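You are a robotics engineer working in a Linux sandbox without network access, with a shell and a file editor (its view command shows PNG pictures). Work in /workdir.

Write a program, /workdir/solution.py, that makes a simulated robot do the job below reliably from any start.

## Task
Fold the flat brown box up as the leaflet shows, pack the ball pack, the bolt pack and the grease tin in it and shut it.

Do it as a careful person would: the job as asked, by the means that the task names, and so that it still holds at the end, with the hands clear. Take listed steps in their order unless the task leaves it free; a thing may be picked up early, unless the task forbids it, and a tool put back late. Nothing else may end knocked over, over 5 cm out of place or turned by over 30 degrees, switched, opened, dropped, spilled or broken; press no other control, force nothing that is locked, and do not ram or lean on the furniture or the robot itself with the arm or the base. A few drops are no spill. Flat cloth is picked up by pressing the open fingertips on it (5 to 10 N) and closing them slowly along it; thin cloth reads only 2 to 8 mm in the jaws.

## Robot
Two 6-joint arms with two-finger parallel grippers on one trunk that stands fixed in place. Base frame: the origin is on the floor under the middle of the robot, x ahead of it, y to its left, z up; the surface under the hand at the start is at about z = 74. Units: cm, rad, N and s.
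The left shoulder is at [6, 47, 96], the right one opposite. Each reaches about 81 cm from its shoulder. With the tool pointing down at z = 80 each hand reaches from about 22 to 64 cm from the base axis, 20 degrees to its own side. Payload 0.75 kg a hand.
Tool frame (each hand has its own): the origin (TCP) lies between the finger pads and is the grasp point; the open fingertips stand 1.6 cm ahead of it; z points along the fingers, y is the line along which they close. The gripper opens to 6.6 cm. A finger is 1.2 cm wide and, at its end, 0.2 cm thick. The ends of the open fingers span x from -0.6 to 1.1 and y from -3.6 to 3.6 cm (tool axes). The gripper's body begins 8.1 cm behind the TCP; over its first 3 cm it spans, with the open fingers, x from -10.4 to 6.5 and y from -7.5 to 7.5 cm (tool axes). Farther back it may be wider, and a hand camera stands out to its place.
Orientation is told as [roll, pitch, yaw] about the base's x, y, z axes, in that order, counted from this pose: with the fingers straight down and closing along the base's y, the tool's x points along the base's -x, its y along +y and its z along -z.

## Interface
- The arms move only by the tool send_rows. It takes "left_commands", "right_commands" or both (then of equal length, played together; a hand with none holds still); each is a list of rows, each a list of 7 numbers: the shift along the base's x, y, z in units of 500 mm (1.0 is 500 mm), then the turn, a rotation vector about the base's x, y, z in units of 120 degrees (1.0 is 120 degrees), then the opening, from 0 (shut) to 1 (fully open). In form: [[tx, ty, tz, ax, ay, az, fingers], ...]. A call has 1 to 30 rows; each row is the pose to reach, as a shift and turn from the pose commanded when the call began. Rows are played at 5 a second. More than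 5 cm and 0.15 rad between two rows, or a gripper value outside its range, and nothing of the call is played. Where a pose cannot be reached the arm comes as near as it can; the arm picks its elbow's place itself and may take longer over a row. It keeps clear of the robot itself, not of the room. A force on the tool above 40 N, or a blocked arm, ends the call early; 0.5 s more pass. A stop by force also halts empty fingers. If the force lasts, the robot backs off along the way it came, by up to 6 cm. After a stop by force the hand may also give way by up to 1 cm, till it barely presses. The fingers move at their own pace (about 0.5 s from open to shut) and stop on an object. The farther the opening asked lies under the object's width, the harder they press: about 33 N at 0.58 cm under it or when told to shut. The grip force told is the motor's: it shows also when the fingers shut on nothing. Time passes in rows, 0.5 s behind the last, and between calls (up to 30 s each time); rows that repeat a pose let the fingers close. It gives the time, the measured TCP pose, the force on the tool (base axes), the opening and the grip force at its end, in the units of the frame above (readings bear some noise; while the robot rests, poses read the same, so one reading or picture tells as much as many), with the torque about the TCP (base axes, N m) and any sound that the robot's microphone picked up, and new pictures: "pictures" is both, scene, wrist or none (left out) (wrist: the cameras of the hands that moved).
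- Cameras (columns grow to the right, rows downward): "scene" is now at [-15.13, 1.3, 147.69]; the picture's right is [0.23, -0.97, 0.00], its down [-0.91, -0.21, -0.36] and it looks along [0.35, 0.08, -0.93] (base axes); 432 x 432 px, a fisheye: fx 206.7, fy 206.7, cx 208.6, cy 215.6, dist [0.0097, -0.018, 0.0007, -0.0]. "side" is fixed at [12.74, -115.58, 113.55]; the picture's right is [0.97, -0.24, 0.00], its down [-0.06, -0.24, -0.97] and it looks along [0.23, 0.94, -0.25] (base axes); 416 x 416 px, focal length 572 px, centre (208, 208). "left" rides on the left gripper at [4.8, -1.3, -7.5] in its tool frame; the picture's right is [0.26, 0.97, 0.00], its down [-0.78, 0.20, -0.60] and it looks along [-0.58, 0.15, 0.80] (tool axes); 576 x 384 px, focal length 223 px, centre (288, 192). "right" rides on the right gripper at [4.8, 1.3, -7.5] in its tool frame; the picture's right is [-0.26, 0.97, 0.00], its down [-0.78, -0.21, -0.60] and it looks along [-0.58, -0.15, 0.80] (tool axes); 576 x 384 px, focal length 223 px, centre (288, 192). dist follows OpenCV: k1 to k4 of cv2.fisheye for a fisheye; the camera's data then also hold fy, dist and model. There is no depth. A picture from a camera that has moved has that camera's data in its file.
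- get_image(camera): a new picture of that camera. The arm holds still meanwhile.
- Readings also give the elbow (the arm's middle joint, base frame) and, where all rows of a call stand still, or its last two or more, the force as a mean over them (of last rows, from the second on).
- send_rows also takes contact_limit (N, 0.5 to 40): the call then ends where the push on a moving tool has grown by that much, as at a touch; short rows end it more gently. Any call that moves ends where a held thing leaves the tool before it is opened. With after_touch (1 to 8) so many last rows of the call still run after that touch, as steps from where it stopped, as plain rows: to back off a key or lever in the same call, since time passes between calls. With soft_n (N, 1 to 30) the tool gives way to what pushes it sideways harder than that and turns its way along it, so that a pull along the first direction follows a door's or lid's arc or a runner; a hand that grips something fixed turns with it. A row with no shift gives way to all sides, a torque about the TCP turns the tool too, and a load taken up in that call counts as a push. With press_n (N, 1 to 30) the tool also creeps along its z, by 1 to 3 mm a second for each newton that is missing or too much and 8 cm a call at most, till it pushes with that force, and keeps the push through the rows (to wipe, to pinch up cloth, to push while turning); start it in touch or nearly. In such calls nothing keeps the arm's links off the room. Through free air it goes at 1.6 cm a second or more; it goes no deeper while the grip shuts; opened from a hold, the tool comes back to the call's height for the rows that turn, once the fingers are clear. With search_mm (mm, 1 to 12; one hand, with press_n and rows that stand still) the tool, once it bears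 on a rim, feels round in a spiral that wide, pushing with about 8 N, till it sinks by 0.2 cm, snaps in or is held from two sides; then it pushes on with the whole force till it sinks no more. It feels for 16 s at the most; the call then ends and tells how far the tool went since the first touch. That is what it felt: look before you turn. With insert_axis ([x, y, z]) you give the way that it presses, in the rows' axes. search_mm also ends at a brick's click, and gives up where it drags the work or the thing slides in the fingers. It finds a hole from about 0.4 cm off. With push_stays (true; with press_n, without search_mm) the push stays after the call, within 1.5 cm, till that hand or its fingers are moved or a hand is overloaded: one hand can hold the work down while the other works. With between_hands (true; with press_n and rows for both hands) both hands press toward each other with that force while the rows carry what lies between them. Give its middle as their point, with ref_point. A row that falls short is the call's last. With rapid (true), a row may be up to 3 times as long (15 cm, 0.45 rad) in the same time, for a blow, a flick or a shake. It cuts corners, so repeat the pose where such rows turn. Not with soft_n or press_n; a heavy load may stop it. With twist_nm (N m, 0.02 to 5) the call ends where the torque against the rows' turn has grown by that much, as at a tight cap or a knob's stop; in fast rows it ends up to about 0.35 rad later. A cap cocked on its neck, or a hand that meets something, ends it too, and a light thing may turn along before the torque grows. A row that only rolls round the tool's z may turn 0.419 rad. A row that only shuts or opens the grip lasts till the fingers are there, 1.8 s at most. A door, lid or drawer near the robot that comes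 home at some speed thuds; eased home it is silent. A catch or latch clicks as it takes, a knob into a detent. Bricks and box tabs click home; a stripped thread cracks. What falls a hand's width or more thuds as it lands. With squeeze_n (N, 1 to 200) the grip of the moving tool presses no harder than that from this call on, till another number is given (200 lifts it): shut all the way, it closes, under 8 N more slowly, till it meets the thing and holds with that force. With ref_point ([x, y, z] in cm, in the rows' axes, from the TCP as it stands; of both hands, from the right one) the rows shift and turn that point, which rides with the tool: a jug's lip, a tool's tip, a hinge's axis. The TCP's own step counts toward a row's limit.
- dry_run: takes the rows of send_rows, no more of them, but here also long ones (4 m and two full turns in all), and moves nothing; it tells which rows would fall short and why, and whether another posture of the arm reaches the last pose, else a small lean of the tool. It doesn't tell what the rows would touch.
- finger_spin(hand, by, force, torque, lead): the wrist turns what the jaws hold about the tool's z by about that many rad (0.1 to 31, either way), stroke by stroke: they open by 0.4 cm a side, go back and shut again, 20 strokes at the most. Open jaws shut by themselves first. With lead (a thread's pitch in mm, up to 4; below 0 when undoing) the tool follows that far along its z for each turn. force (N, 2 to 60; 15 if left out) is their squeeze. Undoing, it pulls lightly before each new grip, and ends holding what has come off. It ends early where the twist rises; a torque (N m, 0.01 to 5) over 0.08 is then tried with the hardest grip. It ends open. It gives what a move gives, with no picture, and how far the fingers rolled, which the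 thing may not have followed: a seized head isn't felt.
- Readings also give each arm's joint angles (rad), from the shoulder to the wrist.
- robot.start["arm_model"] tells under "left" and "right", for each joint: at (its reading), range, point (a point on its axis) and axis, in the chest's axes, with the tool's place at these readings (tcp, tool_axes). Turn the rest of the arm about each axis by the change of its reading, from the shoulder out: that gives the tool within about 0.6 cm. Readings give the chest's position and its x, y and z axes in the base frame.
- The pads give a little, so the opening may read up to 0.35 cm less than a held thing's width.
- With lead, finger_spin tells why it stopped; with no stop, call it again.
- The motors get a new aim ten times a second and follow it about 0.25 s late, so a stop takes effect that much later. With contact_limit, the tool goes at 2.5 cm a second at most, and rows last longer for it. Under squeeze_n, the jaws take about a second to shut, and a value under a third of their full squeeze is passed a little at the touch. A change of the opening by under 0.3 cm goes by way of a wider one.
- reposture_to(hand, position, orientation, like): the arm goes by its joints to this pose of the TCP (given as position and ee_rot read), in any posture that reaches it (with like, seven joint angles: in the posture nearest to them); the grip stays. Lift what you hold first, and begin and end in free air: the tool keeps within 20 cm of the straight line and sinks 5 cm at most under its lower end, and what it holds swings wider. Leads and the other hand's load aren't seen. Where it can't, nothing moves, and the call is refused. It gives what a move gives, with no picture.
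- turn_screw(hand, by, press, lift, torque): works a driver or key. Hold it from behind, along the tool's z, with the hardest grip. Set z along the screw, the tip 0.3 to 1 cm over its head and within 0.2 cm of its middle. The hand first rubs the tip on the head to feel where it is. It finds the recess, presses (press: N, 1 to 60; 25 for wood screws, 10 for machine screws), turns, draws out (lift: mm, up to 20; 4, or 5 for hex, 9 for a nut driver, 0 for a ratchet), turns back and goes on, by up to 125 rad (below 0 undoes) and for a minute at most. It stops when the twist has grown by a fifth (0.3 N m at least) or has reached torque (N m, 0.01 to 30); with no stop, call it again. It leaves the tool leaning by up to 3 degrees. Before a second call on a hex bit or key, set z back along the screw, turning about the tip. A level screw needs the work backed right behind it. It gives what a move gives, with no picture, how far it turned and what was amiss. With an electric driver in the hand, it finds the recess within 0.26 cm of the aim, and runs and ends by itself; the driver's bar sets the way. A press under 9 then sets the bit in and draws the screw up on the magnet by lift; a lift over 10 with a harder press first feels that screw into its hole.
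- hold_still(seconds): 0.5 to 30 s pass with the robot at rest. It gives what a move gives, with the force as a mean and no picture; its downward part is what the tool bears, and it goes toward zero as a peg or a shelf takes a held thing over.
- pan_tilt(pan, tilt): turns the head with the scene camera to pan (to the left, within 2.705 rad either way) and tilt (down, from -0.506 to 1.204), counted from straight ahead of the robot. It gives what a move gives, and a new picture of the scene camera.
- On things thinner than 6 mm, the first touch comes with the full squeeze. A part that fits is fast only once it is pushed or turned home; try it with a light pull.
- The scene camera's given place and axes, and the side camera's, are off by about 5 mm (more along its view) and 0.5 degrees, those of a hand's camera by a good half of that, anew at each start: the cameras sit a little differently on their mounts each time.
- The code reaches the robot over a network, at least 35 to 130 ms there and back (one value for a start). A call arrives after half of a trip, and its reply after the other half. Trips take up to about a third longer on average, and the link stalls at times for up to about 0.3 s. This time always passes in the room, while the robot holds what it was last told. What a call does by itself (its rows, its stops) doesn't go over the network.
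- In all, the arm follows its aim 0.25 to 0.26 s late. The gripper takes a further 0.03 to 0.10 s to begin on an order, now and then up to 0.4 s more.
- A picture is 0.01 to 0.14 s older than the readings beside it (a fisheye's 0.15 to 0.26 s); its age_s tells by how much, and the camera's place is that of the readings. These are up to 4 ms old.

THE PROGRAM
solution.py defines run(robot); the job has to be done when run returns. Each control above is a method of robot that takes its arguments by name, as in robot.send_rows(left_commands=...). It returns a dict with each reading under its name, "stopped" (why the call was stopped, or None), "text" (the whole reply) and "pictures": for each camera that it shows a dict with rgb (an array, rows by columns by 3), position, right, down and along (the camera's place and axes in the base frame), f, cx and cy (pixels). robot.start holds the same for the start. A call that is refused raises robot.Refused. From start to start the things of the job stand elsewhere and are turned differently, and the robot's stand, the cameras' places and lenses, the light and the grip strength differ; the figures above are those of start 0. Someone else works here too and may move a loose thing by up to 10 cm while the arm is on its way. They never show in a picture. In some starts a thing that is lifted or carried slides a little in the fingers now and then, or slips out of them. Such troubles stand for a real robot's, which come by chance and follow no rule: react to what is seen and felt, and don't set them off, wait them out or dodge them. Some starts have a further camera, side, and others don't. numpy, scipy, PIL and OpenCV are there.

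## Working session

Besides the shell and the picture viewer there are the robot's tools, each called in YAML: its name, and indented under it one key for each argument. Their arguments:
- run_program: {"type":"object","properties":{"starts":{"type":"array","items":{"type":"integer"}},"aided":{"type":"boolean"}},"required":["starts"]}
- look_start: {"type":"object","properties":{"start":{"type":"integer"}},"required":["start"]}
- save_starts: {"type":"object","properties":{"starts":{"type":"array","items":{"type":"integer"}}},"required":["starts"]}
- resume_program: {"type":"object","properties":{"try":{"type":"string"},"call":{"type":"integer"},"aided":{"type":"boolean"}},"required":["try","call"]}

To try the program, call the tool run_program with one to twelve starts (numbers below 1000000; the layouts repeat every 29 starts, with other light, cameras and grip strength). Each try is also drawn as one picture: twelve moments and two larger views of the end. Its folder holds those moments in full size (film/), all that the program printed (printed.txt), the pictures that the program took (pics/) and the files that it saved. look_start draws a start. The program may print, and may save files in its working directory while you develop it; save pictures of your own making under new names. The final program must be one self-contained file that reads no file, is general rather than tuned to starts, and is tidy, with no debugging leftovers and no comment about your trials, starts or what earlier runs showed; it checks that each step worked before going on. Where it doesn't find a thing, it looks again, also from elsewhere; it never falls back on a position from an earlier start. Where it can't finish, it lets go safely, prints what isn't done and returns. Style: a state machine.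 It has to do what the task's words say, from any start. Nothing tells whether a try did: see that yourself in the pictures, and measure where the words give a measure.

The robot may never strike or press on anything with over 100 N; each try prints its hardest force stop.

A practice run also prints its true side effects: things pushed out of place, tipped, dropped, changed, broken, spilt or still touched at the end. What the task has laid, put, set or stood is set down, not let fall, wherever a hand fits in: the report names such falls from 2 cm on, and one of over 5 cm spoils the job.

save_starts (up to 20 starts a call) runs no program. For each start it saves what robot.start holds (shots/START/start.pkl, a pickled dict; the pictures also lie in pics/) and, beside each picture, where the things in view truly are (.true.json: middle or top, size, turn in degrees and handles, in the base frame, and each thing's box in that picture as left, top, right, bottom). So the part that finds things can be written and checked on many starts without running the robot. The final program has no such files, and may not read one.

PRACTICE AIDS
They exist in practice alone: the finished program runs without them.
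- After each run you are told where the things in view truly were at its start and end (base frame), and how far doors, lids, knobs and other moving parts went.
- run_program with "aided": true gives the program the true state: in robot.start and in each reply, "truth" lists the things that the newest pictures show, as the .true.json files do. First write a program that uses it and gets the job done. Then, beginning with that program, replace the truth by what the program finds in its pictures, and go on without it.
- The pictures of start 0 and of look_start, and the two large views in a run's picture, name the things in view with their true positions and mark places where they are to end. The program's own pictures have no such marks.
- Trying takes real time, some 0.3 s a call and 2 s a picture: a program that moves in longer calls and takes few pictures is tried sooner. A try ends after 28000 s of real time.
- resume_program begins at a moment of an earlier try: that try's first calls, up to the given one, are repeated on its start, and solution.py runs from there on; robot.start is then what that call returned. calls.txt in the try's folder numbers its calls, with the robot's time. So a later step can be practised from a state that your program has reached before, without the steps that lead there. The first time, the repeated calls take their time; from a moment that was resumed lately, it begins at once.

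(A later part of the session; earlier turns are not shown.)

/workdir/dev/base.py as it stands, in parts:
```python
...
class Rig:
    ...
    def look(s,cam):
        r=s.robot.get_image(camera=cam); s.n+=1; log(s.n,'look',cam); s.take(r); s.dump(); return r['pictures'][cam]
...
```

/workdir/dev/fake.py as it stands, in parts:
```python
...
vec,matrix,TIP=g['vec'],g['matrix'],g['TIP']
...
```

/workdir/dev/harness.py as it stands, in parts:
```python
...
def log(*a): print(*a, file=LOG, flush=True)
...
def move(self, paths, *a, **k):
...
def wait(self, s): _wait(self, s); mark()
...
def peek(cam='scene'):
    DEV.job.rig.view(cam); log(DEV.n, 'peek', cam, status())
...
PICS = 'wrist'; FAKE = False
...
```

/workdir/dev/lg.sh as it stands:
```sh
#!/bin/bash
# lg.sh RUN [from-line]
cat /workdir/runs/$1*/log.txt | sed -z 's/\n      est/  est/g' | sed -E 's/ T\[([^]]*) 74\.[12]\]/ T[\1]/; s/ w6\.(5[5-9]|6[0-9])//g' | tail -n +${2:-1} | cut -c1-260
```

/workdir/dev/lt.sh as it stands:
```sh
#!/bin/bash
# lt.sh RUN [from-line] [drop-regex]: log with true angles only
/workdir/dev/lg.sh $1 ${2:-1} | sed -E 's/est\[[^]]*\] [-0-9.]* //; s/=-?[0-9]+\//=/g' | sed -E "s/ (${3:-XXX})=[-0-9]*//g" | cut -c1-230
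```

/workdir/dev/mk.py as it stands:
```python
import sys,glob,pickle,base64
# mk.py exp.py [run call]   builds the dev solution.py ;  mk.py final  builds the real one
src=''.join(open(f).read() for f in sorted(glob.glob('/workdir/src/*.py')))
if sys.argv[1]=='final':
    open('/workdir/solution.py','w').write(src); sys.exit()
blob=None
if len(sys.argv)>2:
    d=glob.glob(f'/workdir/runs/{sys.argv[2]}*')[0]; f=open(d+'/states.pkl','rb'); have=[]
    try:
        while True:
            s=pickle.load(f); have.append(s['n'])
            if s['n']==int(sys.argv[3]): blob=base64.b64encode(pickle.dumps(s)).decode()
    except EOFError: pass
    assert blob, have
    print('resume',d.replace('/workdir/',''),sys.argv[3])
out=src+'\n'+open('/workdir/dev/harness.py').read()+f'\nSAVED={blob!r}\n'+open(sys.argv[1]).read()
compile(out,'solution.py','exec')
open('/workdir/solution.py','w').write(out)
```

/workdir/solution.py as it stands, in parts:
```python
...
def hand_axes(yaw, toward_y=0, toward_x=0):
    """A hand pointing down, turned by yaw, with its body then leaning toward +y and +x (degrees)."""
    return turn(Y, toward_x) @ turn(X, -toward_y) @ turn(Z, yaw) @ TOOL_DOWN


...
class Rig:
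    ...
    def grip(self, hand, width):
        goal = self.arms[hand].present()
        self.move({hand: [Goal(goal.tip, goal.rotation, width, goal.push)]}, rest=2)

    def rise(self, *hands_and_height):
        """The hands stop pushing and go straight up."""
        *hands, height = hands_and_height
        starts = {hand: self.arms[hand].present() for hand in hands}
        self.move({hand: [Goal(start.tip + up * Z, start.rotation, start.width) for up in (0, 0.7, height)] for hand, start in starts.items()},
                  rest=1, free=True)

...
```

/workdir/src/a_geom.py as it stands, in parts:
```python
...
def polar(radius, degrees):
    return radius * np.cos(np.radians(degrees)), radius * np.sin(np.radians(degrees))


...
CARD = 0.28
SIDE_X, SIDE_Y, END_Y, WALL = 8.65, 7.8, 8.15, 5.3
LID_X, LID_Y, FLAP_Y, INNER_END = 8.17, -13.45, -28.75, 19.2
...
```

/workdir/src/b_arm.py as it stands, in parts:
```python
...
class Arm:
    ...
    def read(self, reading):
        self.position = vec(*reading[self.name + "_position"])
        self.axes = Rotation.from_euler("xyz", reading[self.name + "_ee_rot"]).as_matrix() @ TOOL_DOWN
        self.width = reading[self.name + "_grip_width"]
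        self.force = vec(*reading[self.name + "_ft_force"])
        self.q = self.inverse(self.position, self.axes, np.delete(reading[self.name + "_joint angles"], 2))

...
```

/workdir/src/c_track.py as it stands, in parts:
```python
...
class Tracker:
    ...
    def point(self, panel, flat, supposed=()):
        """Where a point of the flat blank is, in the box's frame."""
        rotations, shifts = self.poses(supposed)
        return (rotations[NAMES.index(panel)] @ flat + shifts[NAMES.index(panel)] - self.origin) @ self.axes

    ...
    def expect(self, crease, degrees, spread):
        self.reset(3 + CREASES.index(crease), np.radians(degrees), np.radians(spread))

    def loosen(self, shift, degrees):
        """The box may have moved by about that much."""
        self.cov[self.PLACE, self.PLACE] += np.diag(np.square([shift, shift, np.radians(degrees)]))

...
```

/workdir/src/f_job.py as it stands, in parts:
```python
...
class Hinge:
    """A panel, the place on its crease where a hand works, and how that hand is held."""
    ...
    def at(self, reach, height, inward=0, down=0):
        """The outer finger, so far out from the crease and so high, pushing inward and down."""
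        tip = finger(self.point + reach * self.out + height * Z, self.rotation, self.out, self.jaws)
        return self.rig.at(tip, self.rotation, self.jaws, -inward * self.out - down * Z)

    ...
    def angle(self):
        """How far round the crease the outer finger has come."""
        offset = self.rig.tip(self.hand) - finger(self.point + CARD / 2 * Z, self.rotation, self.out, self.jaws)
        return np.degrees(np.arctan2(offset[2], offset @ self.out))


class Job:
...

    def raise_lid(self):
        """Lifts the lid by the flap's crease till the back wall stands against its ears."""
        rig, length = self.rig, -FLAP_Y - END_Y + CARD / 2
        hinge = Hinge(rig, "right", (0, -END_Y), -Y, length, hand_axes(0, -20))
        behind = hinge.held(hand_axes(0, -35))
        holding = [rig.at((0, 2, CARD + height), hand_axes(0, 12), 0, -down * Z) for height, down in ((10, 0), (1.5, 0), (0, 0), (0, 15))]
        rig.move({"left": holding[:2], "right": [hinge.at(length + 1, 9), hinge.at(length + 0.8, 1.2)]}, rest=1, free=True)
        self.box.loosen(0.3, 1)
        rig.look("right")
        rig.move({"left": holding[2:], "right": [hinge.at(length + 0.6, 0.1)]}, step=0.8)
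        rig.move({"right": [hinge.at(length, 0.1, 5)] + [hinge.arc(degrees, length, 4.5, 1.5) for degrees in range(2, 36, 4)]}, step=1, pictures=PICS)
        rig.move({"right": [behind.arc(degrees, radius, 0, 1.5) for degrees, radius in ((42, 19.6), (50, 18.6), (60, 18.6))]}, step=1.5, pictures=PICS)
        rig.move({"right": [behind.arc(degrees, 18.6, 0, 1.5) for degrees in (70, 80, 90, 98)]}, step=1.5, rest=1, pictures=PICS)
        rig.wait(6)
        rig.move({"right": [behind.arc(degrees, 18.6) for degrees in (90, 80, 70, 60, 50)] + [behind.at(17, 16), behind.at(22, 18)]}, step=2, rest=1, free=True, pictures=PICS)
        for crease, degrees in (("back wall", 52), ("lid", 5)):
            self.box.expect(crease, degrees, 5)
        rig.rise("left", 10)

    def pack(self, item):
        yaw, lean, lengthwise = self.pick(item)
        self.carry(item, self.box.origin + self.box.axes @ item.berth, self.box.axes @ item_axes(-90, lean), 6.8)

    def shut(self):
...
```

resume_program:
  try: "runs/034_start2"
  call: 354
  aided: true

```text
start 2: the program ran to its end; ended at 736 s after 35 calls; force stops 0; side effects: none; picture: runs/035_start2/film.png
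truly, at the start (base frame, cm): flat brown box middle [40.1, -5.7, 74.1], turned -174.0 degrees; ball pack middle [46.1, 25.2, 75.0], turned -84.0 degrees; flat brown box inside top [40.1, -5.9, 74.3], turned -174.0 degrees; bolt pack middle [58.5, 23.0, 75.0], turned -61.0 degrees; grease tin middle [33.4, 19.5, 75.0], turned -3.0 degrees; flat brown box right side middle [28.9, -6.8, 74.1], turned to -0.0 degrees (shut 90.0, open 0.0); flat brown box right front ear middle [27.8, 3.9, 74.1], turned to -0.0 degrees (shut 90.0, open 0.0); flat brown box right back ear middle [29.9, -17.5, 74.1], turned to 0.0 degrees (shut 90.0, open 0.0); flat brown box front wall middle [39.1, 5.1, 74.1], turned to -0.0 degrees (shut 90.0, open 0.0); flat brown box back wall middle [41.2, -16.5, 74.1], turned to -0.0 degrees (shut 90.0, open 0.0); flat brown box wall top middle [38.8, 8.1, 74.1], turned to -0.0 degrees (shut 90.0, open 0.0); flat brown box inner wall middle [38.5, 11.0, 74.1], turned to -0.0 degrees (shut 90.0, open 0.0); flat brown box right lid wing middle [32.1, -28.1, 74.1], turned to 0.0 degrees (shut 90.0, open 0.0); flat brown box left side middle [51.4, -4.6, 74.1], turned to -0.0 degrees (shut 90.0, open 0.0); flat brown box lid middle [42.2, -26.7, 74.1], turned to 0.0 degrees (shut 90.0, open 0.0); flat brown box left front ear middle [50.3, 6.1, 74.1], turned to -0.0 degrees (shut 90.0, open 0.0)
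truly, at the end (base frame, cm): flat brown box middle [37.4, 5.3, 74.1], turned -178.0 degrees; ball pack middle [34.5, 7.7, 75.3], turned -88.0 degrees; flat brown box inside top [37.4, 5.1, 74.3], turned -178.0 degrees; bolt pack middle [40.7, 7.9, 75.3], turned -89.0 degrees; grease tin middle [37.5, 1.6, 75.3], turned -1.0 degrees; flat brown box wall top middle [37.1, 13.1, 79.5], turned to 88.7 degrees (shut 90.0, open 0.0); flat brown box front wall middle [37.1, 13.5, 76.8], turned to 89.5 degrees (shut 90.0, open 0.0); flat brown box inner wall middle [37.1, 12.7, 76.9], turned to 90.5 degrees (shut 90.0, open 0.0); flat brown box left front ear middle [42.8, 13.3, 76.8], turned to 89.6 degrees (shut 90.0, open 0.0); flat brown box right front ear middle [31.4, 12.9, 76.8], turned to 89.6 degrees (shut 90.0, open 0.0); flat brown box left side middle [46.1, 5.6, 76.8], turned to 89.8 degrees (shut 90.0, open 0.0); flat brown box right side middle [28.8, 5.0, 76.8], turned to 89.7 degrees (shut 90.0, open 0.0); flat brown box left back ear middle [43.4, -2.6, 76.8], turned to 85.2 degrees (shut 90.0, open 0.0); flat brown box right back ear middle [32.0, -3.1, 76.8], turned to 84.1 degrees (shut 90.0, open 0.0); flat brown box back wall middle [37.8, -5.5, 74.5], turned to 7.2 degrees (shut 90.0, open 0.0); flat brown box lid middle [38.2, -15.7, 75.8], turned to 0.1 degrees (shut 90.0, open 0.0)
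truly, parts that move: flat brown box right side turns from 90 (shut) to 0 (open) degrees: -0 at the start, -0 to 90 on the way, 89.7 at the end; flat brown box right front ear turns from 90 (shut) to 0 (open) degrees: -0 at the start, -0 to 89.6 on the way, 89.6 at the end; flat brown box right back ear turns from 90 (shut) to 0 (open) degrees: 0 at the start, 0 to 84.8 on the way, 84.1 at the end; flat brown box front wall turns from 90 (shut) to 0 (open) degrees: -0 at the start, -0 to 90 on the way, 89.5 at the end; flat brown box back wall turns from 90 (shut) to 0 (open) degrees: -0 at the start, -0.1 to 26.9 on the way, 7.2 at the end; flat brown box wall top turns from 90 (shut) to 0 (open) degrees: -0 at the start, -0 to 95.8 on the way, 88.7 at the end; flat brown box inner wall turns from 90 (shut) to 0 (open) degrees: -0 at the start, -0 to 109.4 on the way, 90.5 at the end; flat brown box right lid wing turns from 90 (shut) to 0 (open) degrees: 0 at the start, 0 to 151.4 on the way, 90.1 at the end
```

```bash
cd /workdir; dev/lt.sh 035 1 'FS|NS|FFE|NFE|WT|IW' | sed -E 's/ FW=(89|90) / /' | cut -c1-200
```

```text
355 t=657 |l [-0.08 -3.61 3.85] d[-0.08 -0.11 0.05] e0.3 F[-1 -0 2] w0.00 |r [-0.04 -28.35 6.33] d[-0.04 0.02 0.03] e0.4 F[0 -0 2] w3.99
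356 t=659 |l [-0.09 -3.56 2.31] d[-0.09 -0.06 0.01] e0.3 F[1 -3 13] w0.00 |r [-0.03 -28.23 2.26] d[-0.03 0.14 -0.04] e0.4 F[1 1 2] w3.99
357 t=661 |r [-0.07 -28.22 2.10] d[-0.07 0.15 -0.20] e0.4 F[-0 1 0] w0.20
358 t=665 |r [-0.17 -23.57 13.94] d[-0.17 0.21 -0.25] e0.6 F[-3 -4 -2] w0.19  T[37.4 5.4] 2 FBE=85 NBE=84 BW=27 lid=12 FW=93 NW=90 flap=78
360 t=673 |r [-0.10 -27.09 7.79] d[-0.10 0.18 -0.12] e0.6 F[4 6 -2] w0.19  T[37.4 5.4] 2 FBE=85 NBE=84 BW=13 lid=4 FW=93 NW=90 flap=91
361 t=674 |r [-0.02 -27.17 7.82] d[-0.02 0.10 -0.09] e0.5 F[5 4 -1] w4.00
362 t=675 |r [0.07 -27.20 12.89] d[0.07 0.07 -0.02] e0.2 F[-1 1 -3] w4.00  T[37.4 5.4] 2 FBE=85 NBE=84 BW=6 FW=93 NW=90 flap=91
363 t=679 |r [-0.03 -27.85 4.76] d[-0.03 -0.17 -0.13] e0.3 F[1 -1 2]  T[37.4 5.4] 2 FBE=85 NBE=84 BW=6 FW=93 NW=90 flap=91
364 t=683 |r [-0.18 -14.38 18.20] d[-0.18 0.36 0.20] e0.5 F[-5 -4 -0]  T[37.4 5.5] 3 FBE=85 NBE=84 BW=7 FW=93 NW=90 flap=91
365 t=686 |r [-0.35 -3.14 20.38] d[-0.35 0.36 -0.01] e0.4 F[-5 -6 -1]  T[37.4 5.5] 3 FBE=85 NBE=84 BW=7 FW=93 NW=90 flap=91
367 t=697 |r [-0.03 -27.37 19.93] d[-0.03 0.08 0.04] e0.4 F[5 3 -1]  T[37.4 5.5] 3 FBE=85 NBE=84 BW=7 FW=93 NW=90 flap=101
368 t=699 |l [0.06 -3.49 12.31] d[0.06 0.01 0.01] e0.2 F[2 -2 -3] w0.00
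369 peek scene T[37.4 5.5] 3 FBE=85 NBE=84 BW=7 lid=0 FW=93 NW=90 flap=101
== shut
370 t=702 |l [-0.07 8.62 1.92] d[-0.07 0.07 -0.08] e0.3 F[-3 3 3] w0.00 |r [0.10 -23.01 11.51] d[0.10 -0.08 0.02] e0.6 F[-0 1 2] w0.01  T[37.4 5.5] 3 FBE=85 NBE=84 BW=7
371 t=706 |r [-0.13 -5.02 17.40] d[-0.13 0.03 -0.15] e0.4 F[-4 -5 0] w0.01  T[37.4 5.4] 2 FBE=85 NBE=84 BW=7 lid=0 FW=93 NW=90 flap=101
372 t=708 |r [-0.05 -1.37 15.24] d[-0.05 0.02 -0.11] e0.1 F[-4 -4 2] w0.01  T[37.4 5.4] 2 FBE=85 NBE=84 BW=7 lid=0 FW=93 NW=90 flap=101
373 t=709 |r [-0.07 -0.08 13.52] d[-0.07 0.03 -0.15] e0.3 F[-5 -6 2] w0.01  T[37.4 5.4] 2 FBE=85 NBE=84 BW=7 lid=0 FW=93 NW=90 flap=101
375 t=710 |r [-0.06 1.07 11.88] d[-0.06 0.05 -0.16] e0.3 F[-5 -7 0] w0.01  T[37.4 5.4] 2 FBE=85 NBE=84 BW=7 lid=0 FW=93 NW=90 flap=101
377 t=712 |r [-0.11 2.08 10.19] d[-0.11 0.05 -0.15] e0.3 F[-5 -7 1] w0.01  T[37.4 5.4] 2 FBE=85 NBE=84 BW=7 lid=0 FW=93 NW=90 flap=101
379 t=713 |r [0.01 2.65 8.74] d[0.01 0.03 -0.13] e0.4 F[-6 -8 0] w0.01  T[37.4 5.4] 2 FBE=85 NBE=84 BW=7 lid=0 FW=93 NW=90 flap=101
381 t=715 |r [-0.01 3.07 7.36] d[-0.01 -0.08 -0.21] e0.4 F[-5 -8 1] w0.01  T[37.4 5.4] 2 FBE=85 NBE=84 BW=7 lid=0 FW=93 NW=90 flap=101
383 t=716 |r [0.09 3.61 5.43] d[0.09 -0.04 -0.15] e0.3 F[-5 -8 1] w0.01  T[37.4 5.3] 2 FBE=85 NBE=84 BW=7 lid=0 FW=93 NW=90 flap=101
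385 t=717 |r [-0.05 3.11 4.31] d[-0.05 -0.54 -1.27] e1.8 F[-4 -5 1] w0.01  T[37.4 5.3] 2 FBE=85 NBE=84 BW=7 lid=0 FW=93 NW=90 flap=101
387 t=730 |r [0.09 3.70 13.59] d[0.09 0.05 0.01] e0.4 F[0 1 -4] w0.01 |l [-0.11 8.58 9.92] d[-0.04 -0.04 -0.00] e0.3 F[-1 1 -3] w0.00
389 peek scene T[37.4 5.3] 2 FBE=85 NBE=84 BW=7 lid=0 FW=93 NW=90 flap=101
END 389 t=736 T[37.4 5.3] 2 FBE=85 NBE=84 BW=7 lid=0 FW=93 NW=90 flap=101
```

```bash
cd /workdir; python3 - <<'E'
p='src/f_job.py'; s=open(p).read()
a=s.index("    def raise_lid"); b=s.index("    def pack(")
s=s[:a]+'''    def raise_lid(self, spot=(0, 2, CARD), lean=12):
        """Lifts the lid by its flap till a finger fits under it, then pushes it up till the back wall stands against its ears."""
        rig, box = self.rig, self.box
        hinge = Hinge(rig, "right", (0, -END_Y), -Y, -FLAP_Y - END_Y + CARD / 2, hand_axes(0, -35))

        def on_flap(lid, width, above=0):
            return rig.at(box.point("flap", vec(0, FLAP_Y - 2.2, 0), {"back wall": lid}) + above * Z,
                          hand_axes(0, box.angle("flap") - 90 + 0.9 * lid), width)

        def under_lid(degrees):
            return hinge.at(*np.subtract(polar(hinge.width, degrees), polar(2, max(degrees, 55))), 1.5 * polar(1, degrees)[1])

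        holding = [rig.at(spot + height * Z, hand_axes(0, lean), 0, -down * Z) for height, down in ((9, 0), (1.5, 0), (0, 0), (0, 12))]
        rig.move({"left": holding[:2], "right": [on_flap(0, 4, above) for above in (9, 4)]}, rest=1, free=True)
        box.loosen(0.3, 1)
        rig.look("right")
        rig.move({"left": holding[2:], "right": [on_flap(0, 4)]}, step=1, rest=1)
        rig.grip("right", 0)
        rig.move({"right": [on_flap(lid, 0) for lid in range(4, 33, 4)]}, step=1, rest=15, pictures=PICS)
        rig.move({"right": [on_flap(lid, 0) for lid in range(28, 11, -4)]}, step=1)
        rig.grip("right", 4)
        rig.move({"right": [on_flap(12, 4, 5), hinge.at(hinge.width + 3, 12), hinge.at(hinge.width + 1.5, 0.8)]}, rest=1, free=True, pictures=PICS)
        rig.move({"right": [under_lid(degrees) for degrees in range(7, 50, 6)]}, step=1.5, rest=1, pictures=PICS)
        rig.move({"right": [under_lid(degrees) for degrees in range(54, 97, 6)]}, step=1.5, rest=1, pictures=PICS)
        rig.wait(6)
        rig.move({"right": [under_lid(degrees) for degrees in range(90, 49, -10)] + [hinge.at(17, 15), hinge.at(22, 18)]}, step=2, rest=1, free=True, pictures=PICS)
        for crease, degrees in (("back wall", 52), ("lid", 3)):
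            box.expect(crease, degrees, 5)
        rig.rise("left", 10)

'''+s[b:]
open(p,'w').write(s)
E
cat > dev/e17.py <<'E'
def experiment(j):
    g=j.rig; box=j.box
    for c,a in (('back wall',0),('lid',0)): box.expect(c,a,0.5)
    j.raise_lid(vec(0,-3.5,2.3),22); peek('scene')
    log('== shut'); j.shut(); g.wait(5); peek('scene')
E
python3 dev/mk.py dev/e17.py 034 354; python3 dev/fake.py 2 | tail -22 | cut -c1-150
```

```text
resume runs/034_start2 354
== shut
WARN 371 right box lid=0.3 right box flap=0.1
WARN 372 right box flap=0.7
END 389 t=84 est[37.6 5.5] 1.1 T[37.6 5.4 74.1] 1 FS=91/90 NS=90/90 FFE=90/90 NFE=89/90 FBE=84/85 NBE=85/84 FW=89/90 WT=90/89 IW=90/90 BW=52/0 lid=3/0
```

```bash
cd /workdir && ls && wc -l src/*.py dev/e17.py dev/harness.py
```

```text
dev
pics
runs
sheet.py
shots
solution.py
src
start0
tools.py
v
  144 src/a_geom.py
  141 src/b_arm.py
  312 src/c_track.py
  101 src/d_rig.py
   81 src/e_items.py
  424 src/f_job.py
    5 dev/e17.py
  114 dev/harness.py
 1322 total
```

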